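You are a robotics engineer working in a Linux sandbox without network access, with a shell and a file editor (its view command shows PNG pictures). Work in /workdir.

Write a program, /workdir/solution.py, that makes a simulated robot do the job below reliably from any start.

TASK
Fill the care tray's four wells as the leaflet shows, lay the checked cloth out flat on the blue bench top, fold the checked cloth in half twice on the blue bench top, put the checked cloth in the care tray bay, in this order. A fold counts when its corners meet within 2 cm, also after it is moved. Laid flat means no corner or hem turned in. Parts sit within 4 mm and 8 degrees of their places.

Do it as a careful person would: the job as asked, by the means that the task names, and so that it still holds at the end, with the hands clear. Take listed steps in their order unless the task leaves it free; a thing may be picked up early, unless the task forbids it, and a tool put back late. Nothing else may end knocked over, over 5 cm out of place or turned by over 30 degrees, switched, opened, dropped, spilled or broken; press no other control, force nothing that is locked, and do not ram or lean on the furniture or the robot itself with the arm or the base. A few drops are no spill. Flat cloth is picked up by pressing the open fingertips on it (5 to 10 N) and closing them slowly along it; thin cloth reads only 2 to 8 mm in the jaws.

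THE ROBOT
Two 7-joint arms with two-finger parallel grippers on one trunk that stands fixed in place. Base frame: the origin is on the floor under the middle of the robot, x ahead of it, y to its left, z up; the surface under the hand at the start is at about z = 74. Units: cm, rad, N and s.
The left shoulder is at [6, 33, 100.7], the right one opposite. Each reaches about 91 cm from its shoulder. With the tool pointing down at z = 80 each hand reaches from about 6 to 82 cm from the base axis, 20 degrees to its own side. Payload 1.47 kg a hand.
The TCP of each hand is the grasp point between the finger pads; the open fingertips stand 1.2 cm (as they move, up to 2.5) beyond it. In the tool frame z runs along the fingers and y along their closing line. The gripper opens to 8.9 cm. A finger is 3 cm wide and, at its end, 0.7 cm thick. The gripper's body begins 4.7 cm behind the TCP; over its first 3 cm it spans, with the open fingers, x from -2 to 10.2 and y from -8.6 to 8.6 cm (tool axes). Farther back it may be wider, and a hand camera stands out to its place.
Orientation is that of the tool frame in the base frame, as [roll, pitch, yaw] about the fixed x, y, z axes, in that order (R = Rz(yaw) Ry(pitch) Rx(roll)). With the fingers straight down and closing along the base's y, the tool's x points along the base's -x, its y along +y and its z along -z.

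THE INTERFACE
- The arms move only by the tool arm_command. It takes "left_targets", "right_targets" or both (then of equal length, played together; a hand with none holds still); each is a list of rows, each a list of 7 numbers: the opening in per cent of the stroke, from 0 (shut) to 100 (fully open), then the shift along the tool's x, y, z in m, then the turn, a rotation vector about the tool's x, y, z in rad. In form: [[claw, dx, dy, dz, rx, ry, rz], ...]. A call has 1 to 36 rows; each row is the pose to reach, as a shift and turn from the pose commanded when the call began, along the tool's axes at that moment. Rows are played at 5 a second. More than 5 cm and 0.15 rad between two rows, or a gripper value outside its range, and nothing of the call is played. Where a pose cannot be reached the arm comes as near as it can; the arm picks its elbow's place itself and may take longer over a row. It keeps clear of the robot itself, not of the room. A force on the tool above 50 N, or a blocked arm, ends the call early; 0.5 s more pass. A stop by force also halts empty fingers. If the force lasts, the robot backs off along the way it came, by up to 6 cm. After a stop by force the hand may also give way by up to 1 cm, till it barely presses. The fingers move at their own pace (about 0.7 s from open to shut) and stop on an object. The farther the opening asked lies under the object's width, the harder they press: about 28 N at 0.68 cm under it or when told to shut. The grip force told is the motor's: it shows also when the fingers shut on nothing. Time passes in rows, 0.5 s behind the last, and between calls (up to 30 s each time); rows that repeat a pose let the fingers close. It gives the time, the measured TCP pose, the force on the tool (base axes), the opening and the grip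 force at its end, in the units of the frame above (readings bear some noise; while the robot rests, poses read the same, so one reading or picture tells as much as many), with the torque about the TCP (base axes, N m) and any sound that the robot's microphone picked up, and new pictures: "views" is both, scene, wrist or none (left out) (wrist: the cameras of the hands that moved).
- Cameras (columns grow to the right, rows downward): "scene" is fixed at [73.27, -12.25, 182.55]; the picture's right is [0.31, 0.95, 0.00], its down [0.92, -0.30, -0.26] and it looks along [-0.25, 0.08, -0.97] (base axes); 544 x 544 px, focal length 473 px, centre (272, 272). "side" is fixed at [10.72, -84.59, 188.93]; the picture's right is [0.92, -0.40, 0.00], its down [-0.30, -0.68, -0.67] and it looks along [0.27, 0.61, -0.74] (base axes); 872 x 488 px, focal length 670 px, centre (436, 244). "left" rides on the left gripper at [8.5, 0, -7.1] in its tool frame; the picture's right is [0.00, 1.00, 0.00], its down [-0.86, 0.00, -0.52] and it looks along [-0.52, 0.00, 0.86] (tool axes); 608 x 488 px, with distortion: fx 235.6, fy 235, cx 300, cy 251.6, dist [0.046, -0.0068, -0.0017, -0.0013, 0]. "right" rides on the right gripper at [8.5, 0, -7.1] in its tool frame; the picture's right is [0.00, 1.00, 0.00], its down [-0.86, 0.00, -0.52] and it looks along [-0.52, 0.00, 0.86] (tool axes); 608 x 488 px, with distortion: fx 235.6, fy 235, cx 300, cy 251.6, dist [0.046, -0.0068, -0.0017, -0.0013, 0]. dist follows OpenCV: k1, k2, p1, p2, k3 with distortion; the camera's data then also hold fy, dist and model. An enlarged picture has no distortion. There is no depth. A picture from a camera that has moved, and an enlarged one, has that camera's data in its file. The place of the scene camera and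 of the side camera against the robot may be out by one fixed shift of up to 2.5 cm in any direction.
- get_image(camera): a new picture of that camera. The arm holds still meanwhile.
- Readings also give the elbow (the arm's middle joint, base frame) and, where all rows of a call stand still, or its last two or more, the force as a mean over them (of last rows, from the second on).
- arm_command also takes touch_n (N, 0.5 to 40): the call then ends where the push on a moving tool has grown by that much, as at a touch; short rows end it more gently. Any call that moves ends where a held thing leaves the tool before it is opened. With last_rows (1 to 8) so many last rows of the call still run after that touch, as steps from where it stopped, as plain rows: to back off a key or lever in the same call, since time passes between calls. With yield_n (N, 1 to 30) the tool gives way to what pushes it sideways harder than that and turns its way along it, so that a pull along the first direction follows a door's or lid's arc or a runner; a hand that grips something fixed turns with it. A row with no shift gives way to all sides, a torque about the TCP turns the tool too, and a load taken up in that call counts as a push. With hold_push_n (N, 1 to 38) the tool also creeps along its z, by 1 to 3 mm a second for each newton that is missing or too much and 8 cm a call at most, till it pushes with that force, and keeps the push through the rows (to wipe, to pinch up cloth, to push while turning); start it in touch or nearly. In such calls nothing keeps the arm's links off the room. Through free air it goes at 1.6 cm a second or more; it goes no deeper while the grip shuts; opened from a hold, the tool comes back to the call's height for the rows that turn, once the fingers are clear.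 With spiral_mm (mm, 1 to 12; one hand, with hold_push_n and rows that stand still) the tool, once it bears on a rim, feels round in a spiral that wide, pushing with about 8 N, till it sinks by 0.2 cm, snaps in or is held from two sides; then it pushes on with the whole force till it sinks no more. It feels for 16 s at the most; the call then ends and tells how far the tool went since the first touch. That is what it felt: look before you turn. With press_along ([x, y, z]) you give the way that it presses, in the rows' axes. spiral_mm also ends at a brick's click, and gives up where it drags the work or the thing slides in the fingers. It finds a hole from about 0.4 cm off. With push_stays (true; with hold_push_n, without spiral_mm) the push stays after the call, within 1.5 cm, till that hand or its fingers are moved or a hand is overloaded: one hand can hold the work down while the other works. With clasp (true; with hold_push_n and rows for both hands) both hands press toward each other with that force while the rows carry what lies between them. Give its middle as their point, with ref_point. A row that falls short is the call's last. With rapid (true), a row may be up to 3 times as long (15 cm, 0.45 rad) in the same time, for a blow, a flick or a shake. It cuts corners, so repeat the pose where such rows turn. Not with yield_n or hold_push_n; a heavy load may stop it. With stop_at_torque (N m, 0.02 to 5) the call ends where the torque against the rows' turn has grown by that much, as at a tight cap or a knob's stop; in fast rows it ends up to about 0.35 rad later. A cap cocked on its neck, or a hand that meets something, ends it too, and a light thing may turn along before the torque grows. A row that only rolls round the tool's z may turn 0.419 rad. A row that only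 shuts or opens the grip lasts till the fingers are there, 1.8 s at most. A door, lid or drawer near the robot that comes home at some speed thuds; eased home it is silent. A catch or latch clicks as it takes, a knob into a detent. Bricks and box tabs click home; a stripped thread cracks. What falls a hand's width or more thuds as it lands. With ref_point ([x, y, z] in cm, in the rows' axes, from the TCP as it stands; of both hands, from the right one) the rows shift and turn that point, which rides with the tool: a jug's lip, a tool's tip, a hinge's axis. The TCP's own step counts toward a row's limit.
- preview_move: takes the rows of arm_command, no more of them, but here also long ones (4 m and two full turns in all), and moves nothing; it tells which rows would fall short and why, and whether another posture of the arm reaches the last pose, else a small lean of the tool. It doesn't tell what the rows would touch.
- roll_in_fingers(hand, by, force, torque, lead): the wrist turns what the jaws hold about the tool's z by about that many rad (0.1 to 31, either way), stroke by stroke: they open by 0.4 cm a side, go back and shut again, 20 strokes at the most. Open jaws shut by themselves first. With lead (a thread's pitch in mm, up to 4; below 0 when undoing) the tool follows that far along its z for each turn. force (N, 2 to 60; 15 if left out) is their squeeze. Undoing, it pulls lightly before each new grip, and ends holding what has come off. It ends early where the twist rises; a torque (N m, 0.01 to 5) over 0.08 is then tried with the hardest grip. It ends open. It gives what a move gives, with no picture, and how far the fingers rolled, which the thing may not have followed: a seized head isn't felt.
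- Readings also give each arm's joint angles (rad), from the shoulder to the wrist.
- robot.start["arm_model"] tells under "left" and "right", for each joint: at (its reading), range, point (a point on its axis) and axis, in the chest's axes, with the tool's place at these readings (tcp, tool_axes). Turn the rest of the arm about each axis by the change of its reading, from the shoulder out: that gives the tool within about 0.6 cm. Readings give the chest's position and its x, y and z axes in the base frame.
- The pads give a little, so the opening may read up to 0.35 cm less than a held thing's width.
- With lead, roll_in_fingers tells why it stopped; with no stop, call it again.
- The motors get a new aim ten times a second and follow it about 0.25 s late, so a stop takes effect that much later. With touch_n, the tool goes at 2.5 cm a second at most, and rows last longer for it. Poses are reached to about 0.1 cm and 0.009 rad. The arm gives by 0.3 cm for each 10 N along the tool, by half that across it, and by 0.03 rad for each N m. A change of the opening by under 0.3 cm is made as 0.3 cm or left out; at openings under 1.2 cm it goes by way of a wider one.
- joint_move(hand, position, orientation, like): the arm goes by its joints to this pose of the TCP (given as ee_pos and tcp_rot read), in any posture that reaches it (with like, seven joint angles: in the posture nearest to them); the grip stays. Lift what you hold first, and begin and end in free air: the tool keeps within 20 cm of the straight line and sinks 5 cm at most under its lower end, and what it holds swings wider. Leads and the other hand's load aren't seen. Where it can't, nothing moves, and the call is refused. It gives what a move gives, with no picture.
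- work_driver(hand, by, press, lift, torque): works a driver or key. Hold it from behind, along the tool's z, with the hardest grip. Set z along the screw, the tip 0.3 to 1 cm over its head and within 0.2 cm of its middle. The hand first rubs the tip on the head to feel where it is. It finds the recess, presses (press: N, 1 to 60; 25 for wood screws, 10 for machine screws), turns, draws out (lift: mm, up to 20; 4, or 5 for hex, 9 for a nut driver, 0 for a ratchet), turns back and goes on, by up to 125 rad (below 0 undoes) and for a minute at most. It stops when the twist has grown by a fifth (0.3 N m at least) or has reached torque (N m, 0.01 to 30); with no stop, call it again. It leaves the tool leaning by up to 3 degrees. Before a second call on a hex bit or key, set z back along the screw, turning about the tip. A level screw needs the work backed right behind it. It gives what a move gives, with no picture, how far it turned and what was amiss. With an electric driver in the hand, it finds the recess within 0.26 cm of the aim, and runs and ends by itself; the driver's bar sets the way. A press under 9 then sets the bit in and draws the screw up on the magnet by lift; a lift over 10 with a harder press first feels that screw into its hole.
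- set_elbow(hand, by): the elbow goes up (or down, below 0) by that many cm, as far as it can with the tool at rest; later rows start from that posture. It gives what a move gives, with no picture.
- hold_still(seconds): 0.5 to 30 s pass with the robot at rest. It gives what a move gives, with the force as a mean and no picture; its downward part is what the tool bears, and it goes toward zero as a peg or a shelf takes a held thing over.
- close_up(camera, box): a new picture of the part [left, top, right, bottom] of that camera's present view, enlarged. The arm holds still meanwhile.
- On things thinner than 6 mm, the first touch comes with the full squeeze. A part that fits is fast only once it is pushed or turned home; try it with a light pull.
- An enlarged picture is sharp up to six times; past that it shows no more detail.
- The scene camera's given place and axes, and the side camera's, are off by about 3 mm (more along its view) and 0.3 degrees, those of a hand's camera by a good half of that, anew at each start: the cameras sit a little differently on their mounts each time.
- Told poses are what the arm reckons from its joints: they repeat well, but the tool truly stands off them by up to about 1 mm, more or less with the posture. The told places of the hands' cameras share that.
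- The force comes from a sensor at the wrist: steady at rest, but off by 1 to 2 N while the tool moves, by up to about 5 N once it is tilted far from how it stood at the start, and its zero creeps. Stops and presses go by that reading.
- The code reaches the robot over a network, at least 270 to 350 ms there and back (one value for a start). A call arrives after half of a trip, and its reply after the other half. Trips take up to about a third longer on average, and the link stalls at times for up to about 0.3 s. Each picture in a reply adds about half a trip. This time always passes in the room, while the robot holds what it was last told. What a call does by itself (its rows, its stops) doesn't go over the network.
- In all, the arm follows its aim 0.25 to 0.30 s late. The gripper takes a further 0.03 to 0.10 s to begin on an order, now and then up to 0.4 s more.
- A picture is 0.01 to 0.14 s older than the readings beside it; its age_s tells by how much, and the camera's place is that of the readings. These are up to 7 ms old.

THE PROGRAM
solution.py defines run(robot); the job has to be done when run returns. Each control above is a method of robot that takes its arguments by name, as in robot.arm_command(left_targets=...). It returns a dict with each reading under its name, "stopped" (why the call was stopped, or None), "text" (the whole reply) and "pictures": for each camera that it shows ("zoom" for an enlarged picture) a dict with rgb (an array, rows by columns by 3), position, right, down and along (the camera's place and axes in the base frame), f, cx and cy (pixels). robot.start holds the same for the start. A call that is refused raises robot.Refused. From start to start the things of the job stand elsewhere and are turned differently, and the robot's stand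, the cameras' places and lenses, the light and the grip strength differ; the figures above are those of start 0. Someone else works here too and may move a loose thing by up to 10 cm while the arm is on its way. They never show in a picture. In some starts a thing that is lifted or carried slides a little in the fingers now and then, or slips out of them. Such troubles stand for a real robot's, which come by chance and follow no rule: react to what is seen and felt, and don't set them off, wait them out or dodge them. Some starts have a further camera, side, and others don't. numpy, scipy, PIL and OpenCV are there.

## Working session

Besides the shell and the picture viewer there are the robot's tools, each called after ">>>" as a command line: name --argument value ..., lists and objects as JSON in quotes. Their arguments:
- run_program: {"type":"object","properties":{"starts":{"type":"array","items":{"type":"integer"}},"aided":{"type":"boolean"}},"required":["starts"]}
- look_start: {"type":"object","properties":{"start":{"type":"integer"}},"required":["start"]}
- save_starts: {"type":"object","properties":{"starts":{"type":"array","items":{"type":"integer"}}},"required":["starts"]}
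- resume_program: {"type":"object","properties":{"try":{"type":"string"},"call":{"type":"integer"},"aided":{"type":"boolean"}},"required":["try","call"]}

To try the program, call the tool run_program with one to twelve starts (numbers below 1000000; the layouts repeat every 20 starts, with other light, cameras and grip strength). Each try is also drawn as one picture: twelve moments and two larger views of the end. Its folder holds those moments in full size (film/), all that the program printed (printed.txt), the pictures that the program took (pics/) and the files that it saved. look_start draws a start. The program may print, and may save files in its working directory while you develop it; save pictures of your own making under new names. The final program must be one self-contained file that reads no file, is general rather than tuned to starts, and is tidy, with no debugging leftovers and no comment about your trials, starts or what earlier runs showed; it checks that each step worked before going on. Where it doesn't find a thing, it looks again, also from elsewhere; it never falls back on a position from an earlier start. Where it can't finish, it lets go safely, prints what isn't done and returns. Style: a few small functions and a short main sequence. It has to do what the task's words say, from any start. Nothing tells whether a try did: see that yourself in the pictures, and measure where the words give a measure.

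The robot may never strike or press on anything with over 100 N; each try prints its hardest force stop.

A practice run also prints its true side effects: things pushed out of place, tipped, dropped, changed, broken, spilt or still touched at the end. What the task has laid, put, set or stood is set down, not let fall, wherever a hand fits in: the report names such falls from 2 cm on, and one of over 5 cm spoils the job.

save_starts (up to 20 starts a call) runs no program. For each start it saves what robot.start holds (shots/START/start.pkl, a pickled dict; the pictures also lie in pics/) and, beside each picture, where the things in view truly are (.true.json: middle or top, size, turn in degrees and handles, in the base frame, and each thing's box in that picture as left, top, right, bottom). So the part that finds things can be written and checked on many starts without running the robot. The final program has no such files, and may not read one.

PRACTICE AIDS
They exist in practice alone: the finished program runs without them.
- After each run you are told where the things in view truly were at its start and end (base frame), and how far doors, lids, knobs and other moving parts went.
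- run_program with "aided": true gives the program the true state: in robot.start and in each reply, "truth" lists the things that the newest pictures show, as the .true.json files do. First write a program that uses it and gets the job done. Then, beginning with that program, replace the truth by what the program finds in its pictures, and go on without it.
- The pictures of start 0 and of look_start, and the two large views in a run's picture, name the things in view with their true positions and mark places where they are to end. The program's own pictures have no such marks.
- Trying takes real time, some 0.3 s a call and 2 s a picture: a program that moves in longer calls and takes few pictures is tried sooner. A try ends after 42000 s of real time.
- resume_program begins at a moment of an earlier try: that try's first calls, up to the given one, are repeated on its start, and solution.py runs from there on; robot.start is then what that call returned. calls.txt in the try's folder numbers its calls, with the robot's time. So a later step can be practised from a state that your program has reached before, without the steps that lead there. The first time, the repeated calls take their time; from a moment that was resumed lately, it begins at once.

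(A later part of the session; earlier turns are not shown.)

```bash
cd /workdir; cat src/m5_cloth.py src/m6_spread.py
```

```text
# ---------------------------------------------------------------- seeing the cloth

CLOTH = 33.4         # the length of a hem
CHECK = CLOTH / 12   # from one red check to the next
FIRST_CHECK = 0.85   # from two of the hems to the first red check; from the other two it is half a period more
SCRAP = 0.05         # a patch under this share of the cloth is taken for something else
TRACE = 0.25         # between the points of an outline

# A place on a hem: the directions along the hem and into the cloth, the kinds (+1 or -1) of that hem and, at a
# corner, of the hem that runs inward, and how sure all this is.
Hold = namedtuple("Hold", "xy along inward kind side sure")


def cloth_mask(warm, green, light, seen, on_tray, cell):
    """The cloth among the places seen. Its pale checks are told from worn paint by the edges round them."""
    seen = ndimage.binary_erosion(seen, iterations=3)
    unlike = warm - 0.15 * light - green
    bench = seen & (unlike < 0.08)
    if bench.any():
        unlike += 0.6 * np.maximum(light - np.percentile(light[bench], 97), 0) * (warm > 0.1)
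    unlike[on_tray] = np.minimum(unlike, 0.7 - warm - 2.5 * green + 0.28 * np.minimum(light, 0))[on_tray]
    checked = seen & (disc_mean(seen & (green < -0.17) & (light > -2.2), 2.7, cell) > 0.005)
    marks = np.zeros(seen.shape, np.int32)
    marks[ndimage.binary_erosion(~checked | (unlike < 0.08), border_value=1)] = 1
    marks[ndimage.binary_erosion(checked & (unlike > 0.33), iterations=2)] = 2
    tones = np.dstack([np.minimum(unlike, 0.45), 0.4 * light, 0 * light])
    cv2.watershed(np.clip(128 + 150 * tones, 0, 255).astype(np.uint8), marks)
    mask = largest(disc_mean(marks == 2, 0.3, cell) > 0.4)
    return ndimage.binary_fill_holes(disc_mean(disc_mean(mask, 1, cell) > 0.001, 1, cell) > 0.999)


class Cloth:
    """The cloth's outline and checks, as one picture shows them."""

    def __init__(self, view, places, tray):
        height = 0.2 + BAY_FLOOR * (tray.distance(places) < 0)
        warm, green, light = (cv2.GaussianBlur(tint, (0, 0), 1) for tint in view.tints(places, height))
        seen = (view.colours(places, height).max(2) > 0) & (tray.distance(places, BLOCK, BLOCK_HALF) > 0)
        self.places, self.cell = places, cell_of(places)
        self.red = (warm / 4 - green).astype(np.float32)
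        mask = cloth_mask(warm, green, light, seen, tray.distance(places) < 1.5, self.cell)
        self.depth = ndimage.distance_transform_edt(mask) * self.cell
        self.share = mask.sum() * (self.cell / CLOTH) ** 2
        if self.share > SCRAP:
            self.centre = places[mask].mean(0)
            rim = max(cv2.findContours(mask.astype(np.uint8), cv2.RETR_EXTERNAL, cv2.CHAIN_APPROX_NONE)[0], key=len)
            rim = ndimage.gaussian_filter1d(places[rim[:, 0, 1], rim[:, 0, 0]], 2, axis=0, mode="wrap")
            run = np.r_[0, np.cumsum(np.linalg.norm(np.diff(rim, axis=0), axis=1))]
            self.outline = np.c_[tuple(np.interp(np.arange(0, run[-1], TRACE), run, values) for values in rim.T)]

    def inside(self, xy, depth):
        """The nearest place that lies so deep within the outline."""
        places = self.places[self.depth >= min(depth, self.depth.max())]
        return places[np.argmin(np.linalg.norm(places - xy, axis=1))]

    def stretch(self, index, start, end):
        """The outline from so many cm past one of its points to so many."""
        steps = np.round(np.linspace(start, end, round(abs(end - start) / TRACE) + 1) / TRACE).astype(int)
        return self.outline.take(index + steps, axis=0, mode="wrap")

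    def hem_match(self, origin, along, inward, depth):
        """Near +1 or -1 if the checks lie as they do beside a hem of that kind, else near 0."""
        ahead, deep = np.meshgrid(0.2 + np.arange(0, 2, 1 / 16) * CHECK, 0.2 + np.arange(0, depth, 1 / 16) * CHECK)
        cells = (origin + ahead[..., None] * along + deep[..., None] * inward - self.places[0, 0]) / self.cell
        red = cv2.remap(self.red, cells[..., ::-1].astype(np.float32), None, cv2.INTER_LINEAR)
        return float(np.mean(red * np.cos(2 * np.pi * (deep - FIRST_CHECK) / CHECK)) / (0.42 * red.std() + 0.002))

    def tips(self, span=3):
        """The outline's sharp points: their index and the angle there."""
        before, after = (np.roll(self.outline, round(way * span / TRACE), axis=0) - self.outline for way in (1, -1))
        angles = np.degrees(np.arctan2(cross(after, before), (after * before).sum(1))) % 360
        sharp = (angles == ndimage.minimum_filter1d(angles, round(span / TRACE), mode="wrap")) & (angles < 135)
        return [(index, angles[index]) for index in np.flatnonzero(sharp)]

    def corner(self, index):
        """The two holds at a sharp point of the outline, one for each of its hems."""
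        (a, first), (b, second) = (line_through(self.stretch(index, way * 0.75, way * 4)) for way in (1, -1))
        xy = self.outline[index]
        if cross(first, second) > 0.5:
            xy = a + first * cross(b - a, second) / cross(first, second)
        one, other = self.hem_match(xy, first, second, 2), self.hem_match(xy, second, first, 2)
        sure = min(abs(one), abs(other), 1) * ramp(abs(first @ second), 0.6, 0.25) * ramp(length(xy - self.outline[index]), 1.4, 0.7)
        return (Hold(xy, first, second, np.sign(one), np.sign(other), sure),
                Hold(xy, second, first, np.sign(other), np.sign(one), sure))

    def hem_end(self, index, way, kind):
        """Follows a hem from a corner. The farthest hold on it, and how far along that is."""
        found = None, 0
        for run in np.arange(4, CLOTH - 3):
            middle, along = line_through(self.stretch(index, way * (run - CHECK), way * (run + CHECK)))
            inward = turned(along, 90 * way)
            match = kind * self.hem_match(middle - CHECK * along, along, inward, 1)
            if match > 0.6:
                found = Hold(middle, -along, inward, kind, 0, min(match, 1)), run
            elif run > found[1] + 4:
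                break
        return found

    def oblong(self):
        """The corners of the four straight sides that fit the outline, and how far each is from the cloth."""
        box = cv2.boxPoints(cv2.minAreaRect(self.outline.astype(np.float32))).astype(float)
        sides = []
        for a, b in zip(box, np.roll(box, -1, axis=0)):
            share, off = (self.outline - a) @ (b - a) / length(b - a) ** 2, np.abs(cross(self.outline - a, unit(b - a)))
            near = (np.abs(share - 0.5) < 0.42) & (off < 2.5)
            sides.append(line_through(self.outline[near]) if near.sum() > 20 else (a, unit(b - a)))
        corners = np.array([a + u * cross(b - a, v) / cross(u, v) for (a, u), (b, v) in zip(sides[-1:] + sides, sides)])
        return corners, np.linalg.norm(self.outline[:, None] - corners, axis=2).min(0)

    def lies_folded(self, times):
        """Whether the outline is that of the cloth lying flat, or folded in half so many times."""
        corners, gaps = self.oblong()
        sides = np.sort(np.linalg.norm(corners - np.roll(corners, 1, axis=0), axis=1))
        excess = sides - np.repeat([(CLOTH, CLOTH), (CLOTH / 2, CLOTH), (CLOTH / 2, CLOTH / 2)][times], 2)
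        if times == 0:
            return self.share > 0.97 and excess.min() > -0.8 and gaps.max() < 0.9
        return self.share * 2 ** times > 0.92 and -1.3 < excess.min() and excess.max() < 1 and gaps.max() < 1.2


def cross(a, b):
    return a[..., 0] * b[..., 1] - a[..., 1] * b[..., 0]


def line_through(points):
    """The middle of some points, and the direction in which they run."""
    middle = points.mean(0)
    along = np.linalg.svd(points - middle)[2][0]
    return middle, along * np.sign(along @ (points[-1] - points[0]) + 1e-9)


# ---------------------------------------------------------------- lifting and laying the cloth

PARKED = {"left": spot((30, 52), 25, 40, 45), "right": spot((38, -42), 25, -15, 45)}

# Where a hand pinches, which way from there is to lead when the cloth is laid, and the jaws' opening.
Pinch = namedtuple("Pinch", "xy facing opening")

# A hand's way leads over the cloth, onto it, up, over to the laying's course, out to the full width and along it.
Plan = namedtuple("Plan", "merit ways middle direction laying")
OVER, ONTO, UP, HIGH, ACROSS, TAUT, READY = range(7)

# A manner of laying held cloth down. The course is that of the fingertips: how far ahead of the laid cloth's
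# middle, how high, and how far the wrist leads. The cover is the bench that it takes: how far ahead and to each side.
# The jaws hold at least so much of it, and let it go by opening to so many per cent.
Laying = namedtuple("Laying", "course cover thickness release")
BY_TIP = Laying(((-23, 47, 0), (-23, 45, 0), (22, 3, 0), (24, 0.6, 0)), ((-26, 8), (0, 17), (27, 3)), 0.08, 45)
BY_HEM = Laying(((-23.5, 36, 0), (-23.5, 32, 0), (-10.5, 24, 0), (10.5, 4, 0), (13.5, 3, 0), (13.5, 0.4, 0)),
                ((-23, 17), (0, 22), (17, 17)), 0.08, 45)
FOLDING = ((-15, 20, 0), (-15, 17, 0), (-7, 12.5, 10), (4, 2.3, 25), (7, 1.3, 25))
FIRST_FOLD = Laying(FOLDING, ((-13, 17), (9, 17)), 0.08, 30)
SECOND_FOLD = Laying(FOLDING, ((-13, 10), (9, 10)), 0.42, 30)


def park(rig, hand):
    if length(rig.at(hand)[:3] - PARKED[hand][:3]) > 3:
        rise(rig, hand, 18)
        rig.swing(hand, PARKED[hand]) or rig.move({hand: [PARKED[hand]]})


def look_at_cloth(rig, things, expected):
    """The cloth as seen from over its middle. The search begins where it is expected."""
    for centre in (expected, *np.array([(52., 35), (55, 5), things.tray.centre, (35, 25), (70, 25), (50, 55)])):
        for _ in range(3):
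            hand, other = HANDS[::-1] if length(centre - SHOULDER["right"][:2]) < 78 else HANDS
            park(rig, other)
            rise(rig, hand, 18)
            outward = bearing(hand, centre)
            rig.swing(hand, vantage(centre - 9 * heading(outward), 35, outward, 100, 31))
            view = snapshot(rig, hand, centre, 32)
            things.note_bench(view, centre)
            cloth = Cloth(view, grid(centre, 32, 0.1), things.tray)
            if cloth.share <= SCRAP:
                break
            if length(cloth.centre - centre) < 7:
                if DEBUG: show(rig, cloth, things)
                return cloth
            centre = cloth.centre
    raise Trouble("the cloth is not to be seen")


def winding(hand, way):
    """How far the wrist winds up along a way whose yaws run on without a jump."""
    turns = np.array([s[3] - bearing(hand, s) for s in way])
    return np.abs(turns - turns[0] + wrap(turns[0])).max()


def best_way_round(things, hand, way, liking):
    """The half turn, if any, that gives a hand the most room at its way's first spot and keeps its wrist from its stop."""
    def merit(turn):
        turned_way = way + [0, 0, 0, turn, 0, 0, 0]
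        room = things.room(hand_points(reaching(hand, turned_way[0])))
        return min(room - 1, 0, (160 - winding(hand, turned_way)) / 4) - liking * turn / 180 - winding(hand, turned_way) / 1000

    turn = max((0, 180), key=merit)
    return turn, merit(turn)


def home_of(things):
    """The middle of the part of the bench where both hands work best."""
    return np.array([max(48, things.near_edge + 20), max(things.tray.centre[1] + 42, 4)])


def best_middle(things, laying, courses, direction):
    """Where to lay the cloth for the most room and reach to spare, and a merit for that place."""
    home = home_of(things)
    middles = grid(home, 18, 1.5).reshape(-1, 2)
    cover = turned([(ahead, way * side) for ahead, side in laying.cover for way in (-1, 1)], direction)
    margins = [things.free_bench(middles[:, None] + cover).min(1) - 1]
    for hand, course in courses.items():
        for s in [*course[1:], *np.linspace(course[-3], course[-1], 4)[1:3]]:
            leaning = s.copy()
            leaning[5:] += (8 if s[2] < 5 else 30) * heading(bearing(hand, s[:2] + home))
            margins.append(0.6 * reach_left(hand, leaning, middles))
            if s[2] < 25:
                margins.append(things.room(hand_points(s) + np.c_[middles, np.zeros(len(middles))][:, None]) - 1)
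    merits = np.minimum(np.min(margins, axis=0), 2) - 0.05 * np.linalg.norm(middles - home, axis=1)
    return middles[np.argmax(merits)], merits.max()


def reachable(things, hand, xy):
    return (reach_left(hand, spot(xy, 0, 0, 0, 18 * heading(bearing(hand, xy))))[0] > 0
            and xy[0] > things.near_edge + 1.5 and xy[1] < things.left_edge - 1.5)


def plans(things, pinches, laying, facing, directions, merit=0, width=None):
    """Plans to pinch the cloth and lay it with its facing side toward each of some directions."""
    centre = np.mean([pinch.xy for pinch in pinches.values()], axis=0)
    span = np.ptp([pinch.xy @ heading(facing + 90) for pinch in pinches.values()])
    width = span if width is None else width
    height = min(laying.course[0][1], 20 if span else np.inf)
    for rank, direction in enumerate(directions):
        ways, worth = {}, merit - 0.15 * rank
        for hand, (xy, own, opening) in pinches.items():
            side = np.sign(round((xy - centre) @ heading(facing + 90)))
            yaw, aside = facing + 90 * side, side * max(14 - span / 2, 0) * heading(facing + 90)
            way = [spot(xy + aside, 16, yaw + wrap(own - facing), opening), spot(xy, 0.5, yaw + wrap(own - facing), opening),
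                   spot(xy, 4, yaw + wrap(own - facing), 0), spot(xy, height, yaw, 0)]
            for apart, (ahead, high, lead) in [(min(span, width), laying.course[0])] + [(width, p) for p in laying.course]:
                way.append(spot(home_of(things) + turned((ahead, side * apart / 2), direction), high,
                                yaw + wrap(direction - facing), 0, -lead * heading(direction)))
            way = np.array(way)
            turn, ease = best_way_round(things, hand, way[ONTO:], 0.4 * abs(side) + 9 * (0 < span < 24))
            way[:, 3] += turn
            way[ACROSS:, :2] -= home_of(things)
            ways[hand], worth = way, worth + ease
        middle, room = best_middle(things, laying, {hand: way[TAUT:] for hand, way in ways.items()}, direction)
        for way in ways.values():
            way[ACROSS:, :2] += middle
        if all(reachable(things, hand, way[ONTO, :2]) and winding(hand, way) < 170
               and things.room(hand_points(way[ONTO])) > 0 for hand, way in ways.items()):
            yield Plan(worth + room, ways, middle, direction, laying)


def pair_plans(things, a, b, laying, pair_angles, merit=0, width=None):
    """Plans for two pinches, either way round, that lay the cloth with the line from the right hand to the left
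    at each of some angles."""
    for left, right in ((a, b), (b, a)):
        pair = angle_of(left.xy - right.xy)
        awkward = abs(wrap(pair - 90 - (bearing("left", left.xy) + bearing("right", right.xy)) / 2))
        across = 1 if wrap(pair - angle_of(heading(a.facing) + heading(b.facing))) > 0 else -1
        if awkward < 105:
            yield from plans(things, {"left": left, "right": right}, laying, pair - 90 * across,
                             np.array(pair_angles) - 90 * across, merit - (awkward / 80) ** 2, width)


def first_possible(rig, choices):
    """The best of some plans that the arms can follow, with an idle hand out of the way, or None."""
    for plan in sorted(choices, key=lambda plan: -plan.merit)[:8]:
        for hand in set(HANDS) - set(plan.ways):
            park(rig, hand)
        if rig.can_move(plan.ways):
            if DEBUG: print('  plan merit %.1f' % plan.merit, plan.middle.round(), plan.direction, {h: np.round(w[[1, 4, -1]][:, [0, 1, 3]]).tolist() for h, w in plan.ways.items()})
            return plan
    return None


def holding(rig, hands, thickness=0.08):
    return all(rig.opening(hand) > thickness for hand in hands)


def pinch_up(rig, spots, thickness, pinned=(0, 0)):
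    """Presses the open fingertips on the cloth and closes them along it. True if each hand then holds enough.

    The finger that lies toward pinned stays where it is, and the other one comes to it."""
    if not rig.move({hand: [s + [0, 0, 3, 0, 0, 0, 0]] for hand, s in spots.items()}):
        return False
    rig.move({hand: [s] for hand, s in spots.items()}, step=0.5, touch_n=5)
    paths = {}
    for hand, s in spots.items():
        s = reaching(hand, s)
        paths[hand] = [spot(s[:2] + np.array(pinned) * (s[4] - grip) * STROKE / 200, rig.at(hand)[2], s[3], grip, s[5:])
                       for grip in [s[4]] * 5 + list(np.arange(s[4] - 7, 14, -7)) + [0] * 4]
    rig.play(paths, hold_push_n=6)
    rig.move({hand: [rig.shifted(hand, up=0.3)] for hand in spots}, rest=2)
    if DEBUG: info(rig, spots, 'pinch')
    return holding(rig, spots, thickness)


def let_go(rig, hands, opening=45):
    rig.move({hand: [rig.shifted(hand, grip=opening)] for hand in hands}, rest=1)
    rig.move({hand: [rig.shifted(hand, -8 * rig.pose(hand)[1][:2, 2], 8)] for hand in hands}, step=2)


def put_down(rig, ways):
    """Lays whatever still hangs from the hands on the bench, along the rest of their ways if they can."""
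    if any(holding(rig, [hand]) for hand in ways):
        stage = READY if rig.at(next(iter(ways)))[2] > 15 else -2
        if not any(rig.move({hand: way[first:] for hand, way in ways.items()}, step=2) for first in (stage, -2)):
            for hand in ways:
                rig.move({hand: [rig.shifted(hand, up=1.5 - rig.at(hand)[2])]}, step=0.5, touch_n=5)
    let_go(rig, ways)


def relay(rig, plan):
    """Pinches the cloth, lifts it and lays it down. Returns whether all went as planned, and where it now is."""
    ways = plan.ways

    def follow(first, last, **options):
        return rig.move({hand: way[first:last] for hand, way in ways.items()}, **options) and holding(rig, ways)

    follow(OVER, ONTO)
    if not pinch_up(rig, {hand: way[ONTO] for hand, way in ways.items()}, plan.laying.thickness):
        let_go(rig, ways)
        return False, np.mean([way[ONTO, :2] for way in ways.values()], axis=0)
    done = follow(UP, TAUT, step=2.5)
    if done and all(length(way[TAUT] - way[ACROSS]) > 0.2 for way in ways.values()):
        if not follow(TAUT, READY, step=0.4, touch_n=4):
            for hand, way in ways.items():
                way[TAUT:, :2] += rig.at(hand)[:2] - way[TAUT, :2] + 0.7 * unit(way[ACROSS, :2] - way[TAUT, :2])
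    done = done and follow(READY, READY + 1, step=3, rest=3)
    if DEBUG: cc(rig, 'hang'); info(rig, ways)
    done = done and follow(READY + 1, None, step=2)
    if done:
        let_go(rig, ways, plan.laying.release)
    else:
        put_down(rig, ways)
    return done, plan.middle


# ---------------------------------------------------------------- spreading the cloth

SQUARE_ON = (90, 75, 105, 60, 120)


def hem_pinch(hold, side_inset=1.7):
    return Pinch(hold.xy + 3.2 * hold.inward + side_inset * abs(hold.side) * hold.along, angle_of(-hold.inward), 45)


def hem_holds(cloth):
    """Pairs of holds on one hem, with their merit and the length of hem between them."""
    corners = [(index, cloth.corner(index)) for index, _ in cloth.tips()]
    corners = [(index, holds) for index, holds in corners if holds[0].sure > 0.55]
    for a, b in combinations([hold for _, holds in corners for hold in holds], 2):
        join = unit(b.xy - a.xy)
        fit = min(a.along @ join, -b.along @ join)
        if a.kind == b.kind and a.side != b.side and fit > 0 and 20 < length(b.xy - a.xy) < CLOTH + 1.5:
            same_face = cross(a.along, a.inward) * cross(b.along, b.inward) < 0
            yield 1 + a.sure + b.sure + fit - 2 * (not same_face), a, b, CLOTH - 0.2
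    for index, holds in corners:
        for way, hold in zip((1, -1), holds):
            end, run = cloth.hem_end(index, way, hold.kind)
            if end and length(end.xy - hold.xy) > 17:
                yield hold.sure + run / CLOTH, hold, end, run


def hem_plans(things, cloth):
    """Plans to lift the cloth by one hem. Where corners may lie on each other, a deeper pinch takes the upper one."""
    for merit, a, b, run in sorted(hem_holds(cloth), key=lambda pair: -pair[0]):
        inset = 5 if b.side and cloth.share < 0.58 else 1.7
        yield pair_plans(things, hem_pinch(a, inset), hem_pinch(b, inset), BY_HEM, SQUARE_ON, merit,
                         run - inset * (1 + abs(b.side)))


def edge_plans(things, cloth):
    """Plans to lift the cloth by the ends of a long side of its outline, so that all other folds fall open."""
    hull = cv2.approxPolyDP(cv2.convexHull(cloth.outline.astype(np.float32)), 2, True)[:, 0]
    for a, b in zip(hull, np.roll(hull, 1, axis=0)):
        ends = [cloth.inside(end, 2.5) for end in (a, b)]
        span, outward = length(ends[0] - ends[1]), angle_of(ends[0] - ends[1]) + 90
        outward += 180 * (heading(outward) @ (a + b - 2 * cloth.centre) < 0)
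        if 16 < span < 40:
            yield from pair_plans(things, *(Pinch(end, outward, 45) for end in ends), BY_HEM, SQUARE_ON[:3],
                                  -abs(span - 27) / 5, min(span + 10, 38))


def tip_pinches(cloth):
    """Places to lift the cloth by one hand, the best first: true corners, other sharp points, its middle."""
    pinches = [(-9, Pinch(cloth.inside(cloth.centre, 4), facing, 50)) for facing in (0, 90)]
    for index, angle in cloth.tips():
        xy, hold = cloth.outline[index], cloth.corner(index)[0]
        inward = unit(cloth.stretch(index, -4, 4).mean(0) - xy)
        pinch = hem_pinch(hold) if hold.sure > 0.55 else Pinch(xy + 3 * inward, angle_of(-inward), 50)
        pinches.append((2 * ramp(hold.sure, 0.5, 0.9) - angle / 100 - 0.02 * xy[0], pinch))
    return [pinch for _, pinch in sorted(pinches, key=lambda pair: -pair[0])]


def tip_plans(things, cloth):
    for pinch in tip_pinches(cloth):
        yield chain(*(plans(things, {hand: pinch}, BY_TIP, pinch.facing, (90, 70, 110, 270, 250, 290)) for hand in HANDS))


def wipe(rig, things, a, b, distance=6):
    """Presses on two corners and draws the cloth their way, which pulls the pleats at its other end flat."""
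    pinches = dict(zip(HANDS, sorted((hem_pinch(a), hem_pinch(b)), key=lambda pinch: -pinch.xy[1])))
    pair = angle_of(pinches["left"].xy - pinches["right"].xy)
    outward = -unit(a.inward + b.inward)
    starts = {hand: spot(p.xy + 0.5 * outward, 0.4, pair + 90 - 90 * SIDE[hand], 45) for hand, p in pinches.items()}
    for hand, s in starts.items():
        s[3] += best_way_round(things, hand, np.array([s + np.r_[distance * outward, 0, 0, 0, 0, 0], s]), 0.4)[0]
    if rig.move({hand: [s + [0, 0, 14, 0, 0, 0, 0], s] for hand, s in starts.items()}):
        pulls = {hand: np.r_[distance * outward + 0.5 * SIDE[hand] * heading(pair), 0, 0, 0, 0, 0] for hand in starts}
        rig.play({hand: [reaching(hand, s + share * pulls[hand]) for share in (0, 0, 0, 0.15, 0.3, 0.5, 0.7, 0.85, 1, 1)]
                  for hand, s in starts.items()}, hold_push_n=4)
        if DEBUG: info(rig, starts, 'wipe')
    rig.move({hand: [rig.shifted(hand, up=8)] for hand in starts}, step=3)
    return distance * outward


class Spreader:
    """Opens the cloth out step by step, and remembers what the last steps did."""

    def __init__(self):
        self.laid_toward, self.missed = None, []

    def is_new(self, plan):
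        return not any(all(length(way[ONTO, :2] - xy) < 3 for way, xy in zip(plan.ways.values(), places))
                       for places in self.missed if len(places) == len(plan.ways))

    def step(self, rig, things, cloth):
        """Wipes or relays the cloth once, and returns where it then is."""
        laid_toward, self.laid_toward = self.laid_toward, None
        for _, a, b, _ in hem_holds(cloth) if laid_toward is not None and cloth.share > 0.86 else ():
            if b.side and a.inward @ heading(laid_toward) > 0.8:
                if DEBUG: say('WIPE')
                return cloth.centre + wipe(rig, things, a, b)
        for kind, choices in enumerate(chain(hem_plans(things, cloth), [edge_plans(things, cloth)], tip_plans(things, cloth))):
            plan = first_possible(rig, filter(self.is_new, choices))
            if plan:
                done, xy = relay(rig, plan)
                if DEBUG: say(('TIP' if len(plan.ways) == 1 else 'HEM' if kind < len(list(hem_holds(cloth))) else 'EDGE') + ('' if done else ' FAILED'), plan.direction)
                self.laid_toward = plan.direction if done and plan.laying is BY_HEM else None
                self.missed = [] if done else self.missed[-2:] + [[way[ONTO, :2] for way in plan.ways.values()]]
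                return xy
        raise Trouble("the cloth lies where it cannot be picked up")
```

```bash
cd /workdir; cat src/m7_fold.py dev/dbg.py dev/r.py dev/x3.py
```

```text
# ---------------------------------------------------------------- folding the cloth and putting it away

def middle_lines(cloth):
    """The two lines that halve an oblong cloth, each by its ends, the shorter one first."""
    corners = cloth.oblong()[0]
    middles = (corners + np.roll(corners, 1, axis=0)) / 2
    return sorted((middles[::2], middles[1::2]), key=lambda ends: length(ends[0] - ends[1]))


def fold_plans(things, lines, laying, inset, opening, pair_angles):
    for (a, b), turn in product(lines, (90, -90)):
        along = unit(b - a)
        pinches = (Pinch(xy, angle_of(along) + turn, opening) for xy in (a + inset * along, b - inset * along))
        yield from pair_plans(things, *pinches, laying, pair_angles)


def fold(rig, things, cloth, times):
    """Lifts the cloth by its middle line, so that its halves hang together, and lays it down.

    The first fold is laid at a slant, to leave both arms room at the short line of the second; the second is laid
    with its crease toward the robot. Returns where the cloth now is, or None if the arms cannot do it."""
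    if times == 0:
        choices = fold_plans(things, middle_lines(cloth), FIRST_FOLD, 2, 45, (150, 30, 143, 37))
    else:
        choices = fold_plans(things, middle_lines(cloth)[:1], SECOND_FOLD, 1.75, 59, SQUARE_ON[:3])
        choices = [plan for plan in choices if heading(plan.direction)[0] < 0]
    plan = first_possible(rig, choices)
    if not plan:
        if DEBUG: say('NOFOLD')
        return None
    done, xy = relay(rig, plan)
    if DEBUG: say('FOLD%d' % (times + 1) + ('' if done else ' FAILED'), plan.direction)
    return xy


def stow(rig, things, cloth):
    """Takes the folded cloth by the middle of its crease and lays it in the bay. True if it was set down there."""
    park(rig, "left")
    crease, opposite = min((ends[::way] for ends in middle_lines(cloth) for way in (1, -1)), key=lambda ends: ends[0, 0])
    outward = unit(crease - opposite)
    yaw, held = angle_of(outward) - 90, crease - 3 * outward
    grasp = spot(crease - outward, 0.9, yaw, 45, -5 * outward)
    survey(rig, things)
    rig.move({"right": [grasp + [0, 0, 15, 0, 0, 0, 0]]})
    if not pinch_up(rig, {"right": grasp}, 0.3, -outward):
        let_go(rig, ["right"])
        return False
    lift = [spot(held, 4, yaw, 0), spot(held - 7 * outward, 15, yaw, 0), spot(held - 7 * outward, 32, yaw, 0)]
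    course = [spot(things.tray.place(BAY + (-0.6, ahead)), BAY_FLOOR + height, things.tray.turn, 0,
                   -lead * heading(things.tray.turn + 90))
              for ahead, height, lead in ((-16, 32, 0), (-16, 19, 0), (-8, 13.5, 0), (4, 2.5, 15), (6.5, 1.3, 20))]
    done = (rig.move({"right": lift + course[:2]}, step=2.5, rest=3) and holding(rig, ["right"])
            and rig.move({"right": course[2:]}, step=2))
    if DEBUG: info(rig, ['right'], 'stow'); cc(rig)
    if not done and holding(rig, ["right"]):
        rise(rig, "right", 32)
        rig.move({"right": lift[::-1]}, step=2)
    let_go(rig, ["right"], 30)
    return done


def put_cloth_away(rig, things):
    """Looks at the cloth and does the next thing that it needs, till it lies folded in the bay."""
    spreader, expected, folds_made, stowed = Spreader(), np.array([52., 35]), 0, False
    for _ in range(ROUNDS):
        cloth = look_at_cloth(rig, things, expected)
        times = next((times for times in range(folds_made + 1) if cloth.lies_folded(times)), None)
        if times == 2 and stowed and things.tray.distance(cloth.outline, BAY, BAY_HALF).max() < 0.3:
            return
        expected, stowed = None, False
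        if times == 2 and things.free_bench(cloth.outline).min() > 0:
            stowed = stow(rig, things, cloth)
            if DEBUG: say('STOW', stowed)
            expected = things.tray.place(BAY) if stowed else cloth.centre
        elif times in (0, 1):
            expected, folds_made = fold(rig, things, cloth, times), times + 1
        if expected is None:
            expected, folds_made = spreader.step(rig, things, cloth), 0
    raise Trouble("the cloth does not lie folded in the bay")


# ---------------------------------------------------------------- the job

def fill_tray(rig, things):
    for part in PARTS:
        if part not in things.placed:
            fill_well(rig, things, part)


def run(robot):
    rig, things = Rig(robot), Things()
    try:
        park(rig, "left")
        survey(rig, things)
        calibrate(rig, things)
        fill_tray(rig, things)
        if DEBUG: say('filled', _n[0], rig.now['t'])
        put_cloth_away(rig, things)
        things.placed = set(seated(rig, things, PARTS))
        if DEBUG: say('SEATED', len(things.placed))
        fill_tray(rig, things)
        print("Done: the wells are filled and the folded cloth lies in the bay.")
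    except Trouble as trouble:
        print("Not done:", trouble)
        if DEBUG: say('TROUBLE', trouble)
    for hand in HANDS:
        park(rig, hand)
# ---- debugging helpers (not part of the final program)
import builtins
def print(*a):
    with open('log.txt','a') as f: builtins.print(*a,file=f)
def say(*a):
    print(*a); builtins.print(*a,end='; ')
def err(rig,part,well):
    try:
        t=tr(rig,part.name); print('  TRUE',part.name,np.round(np.array(t['centre'][:2])-well,2),'foot',t['foot_top_z'][0],'tilt',t['tilt'],'t',rig.now['t'])
    except Exception as e: pass
_call=Rig.call
_n=[0]
def _dbg_call(self,control,**a):
    _n[0]+=1; r=_call(self,control,**a)
    if r.get('truth'): self.truth=r['truth']
    if r.get('stopped'): print('   STOP call %d t=%s'%(_n[0],r.get('t')),r['stopped'][:90])
    sh=[k+': '+str(v)[:110] for k,v in r.items() if 'short' in k]
    if sh and control!='preview_move': print('   SHORT',sh)
    return r
Rig.call=_dbg_call
def tr(rig,name='checked cloth'):
    return [t for t in getattr(rig,'truth',None) or rig.robot.start['truth'] if t['name']==name][0]
def cc(rig,tag=''):
    if 'truth' not in rig.robot.start: return
    c=tr(rig); print('  ',tag,'t',rig.now['t'],'corners',c['own_corners'],'open',c['lies_open'],'top',c['top_z']); return np.array(c['own_corners'])[:,:2]
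def info(rig,hs=HANDS,tag=''):
    for h in hs: print('  ',tag,h,np.round(rig.at(h),1).tolist(),'F',rig.now[h+'_force'],'open',rig.opening(h),'ff',rig.now[h+'_finger_force'],'q',np.round(rig.now[h+'_joint angles'],1).tolist())
def fz(rig,hs=HANDS):
    for h in hs: rig.call('close_up',camera=h,box=[200,190,400,340])
def top(rig,h,xy):
    a=bearing(h,xy)
    if not rig.move({h:[spot(np.array(xy)-10.3*heading(a),30.4,a,100,31*heading(a))]}): print('top short')
    return rig.call('close_up',camera=h,box=[130,30,470,310])['pictures']['zoom']
def mism(k):
    d=lambda i,j: length(k[i,:2]-k[j,:2])
    return min((max(d(0,1),d(2,3)),max(d(0,3),d(1,2)))), max(d(i,j) for i in range(4) for j in range(i))
def show(rig,cloth,things):
    import pickle
    try: t=tr(rig); k=np.array(t['own_corners']); op=t['lies_open']
    except Exception: k=np.zeros((4,3)); op=None
    c,g=cloth.oblong(); m=mism(k)
    print('LOOK call',_n[0],'t',rig.now['t'],'area %.1f'%(100*cloth.share),'true',op,k.tolist(),'sides',np.linalg.norm(c-np.roll(c,1,0),axis=1).round(1),'gaps',g.round(1),'mism %.1f %.1f'%m)
    builtins.print('%d: %.0f%%'%(_n[0],100*cloth.share)+(' (%.1f)'%(m[1] if m[1]<5 else m[0]) if 0<m[0]<5 else ''),end=' ')
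    _looks.append(dict(call=_n[0],true=k,pic=_last[0],centre=cloth.centre,op=op,tray=tuple(things.tray))); pickle.dump(_looks,open('looks.pkl','wb'))
_looks=[]; _last=[None]
_snap=snapshot
def snapshot(*a,**k):
    _last[0]=v=_snap(*a,**k); _last[0]=dict(v.__dict__,rgb=v.rgb.astype('u1')); return v
ROUNDS=10
ROUNDS=10
def K(rig): return np.array(tr(rig)["own_corners"])
np.set_printoptions(linewidth=200); _s=say
def say(*a): _s(*[x.tolist() if hasattr(x,"tolist") else x for x in a])
def peek(rig,h): rig.call('close_up',camera=h,box=[170,170,430,370])
def run(robot):
    rig=Rig(robot)
    k=K(rig); a=(k[0,:2]+k[3,:2])/2; b=(k[1,:2]+k[2,:2])/2; m=(a+b)/2; u=unit(a-b); inw=turned(u,-90); yaw=angle_of(-inw)
    S={'left':spot(m+1.9*inw,0.5,yaw,45),'right':spot(m+14.9*inw,0.5,yaw+180,59)}
    rig.move({'left':[S['left']+[*(-7*inw),16,0,0,0,0],S['left']+[*(-3*inw),5,0,0,0,0]],'right':[S['right']+[*(7*inw),16,0,0,0,0],S['right']+[0,0,5,0,0,0,0]]})
    pinch_up(rig,{'right':S['right']},0.3); peek(rig,'left'); say(rig.opening('right'),K(rig))
    rig.move({'right':[rig.shifted('right',up=1.5)]},rest=1); peek(rig,'left'); say(K(rig))
    pinch_up(rig,{'left':S['left']},0.3); peek(rig,'left'); say(rig.opening('left'),rig.now['left_finger_force'],K(rig))
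    mid=np.array([48,4.]); w=6.5
    W=lambda h,a,z,t: spot(mid+[-a,SIDE[h]*w],z,90*SIDE[h],0,(t,0))
    rig.move({h:[np.r_[S[h][:2],4,S[h][3],0,0,0],np.r_[S[h][:2],20,S[h][3],0,0,0]]+[W(h,*p) for p in FOLDING[:2]] for h in HANDS},step=2.5,rest=3); say(K(rig))
    rig.move({h:[W(h,*p) for p in FOLDING[2:]] for h in HANDS},step=2); say(K(rig)); peek(rig,'left')
    let_go(rig,HANDS,30); say(K(rig),mism(K(rig))); peek(rig,'left')
```

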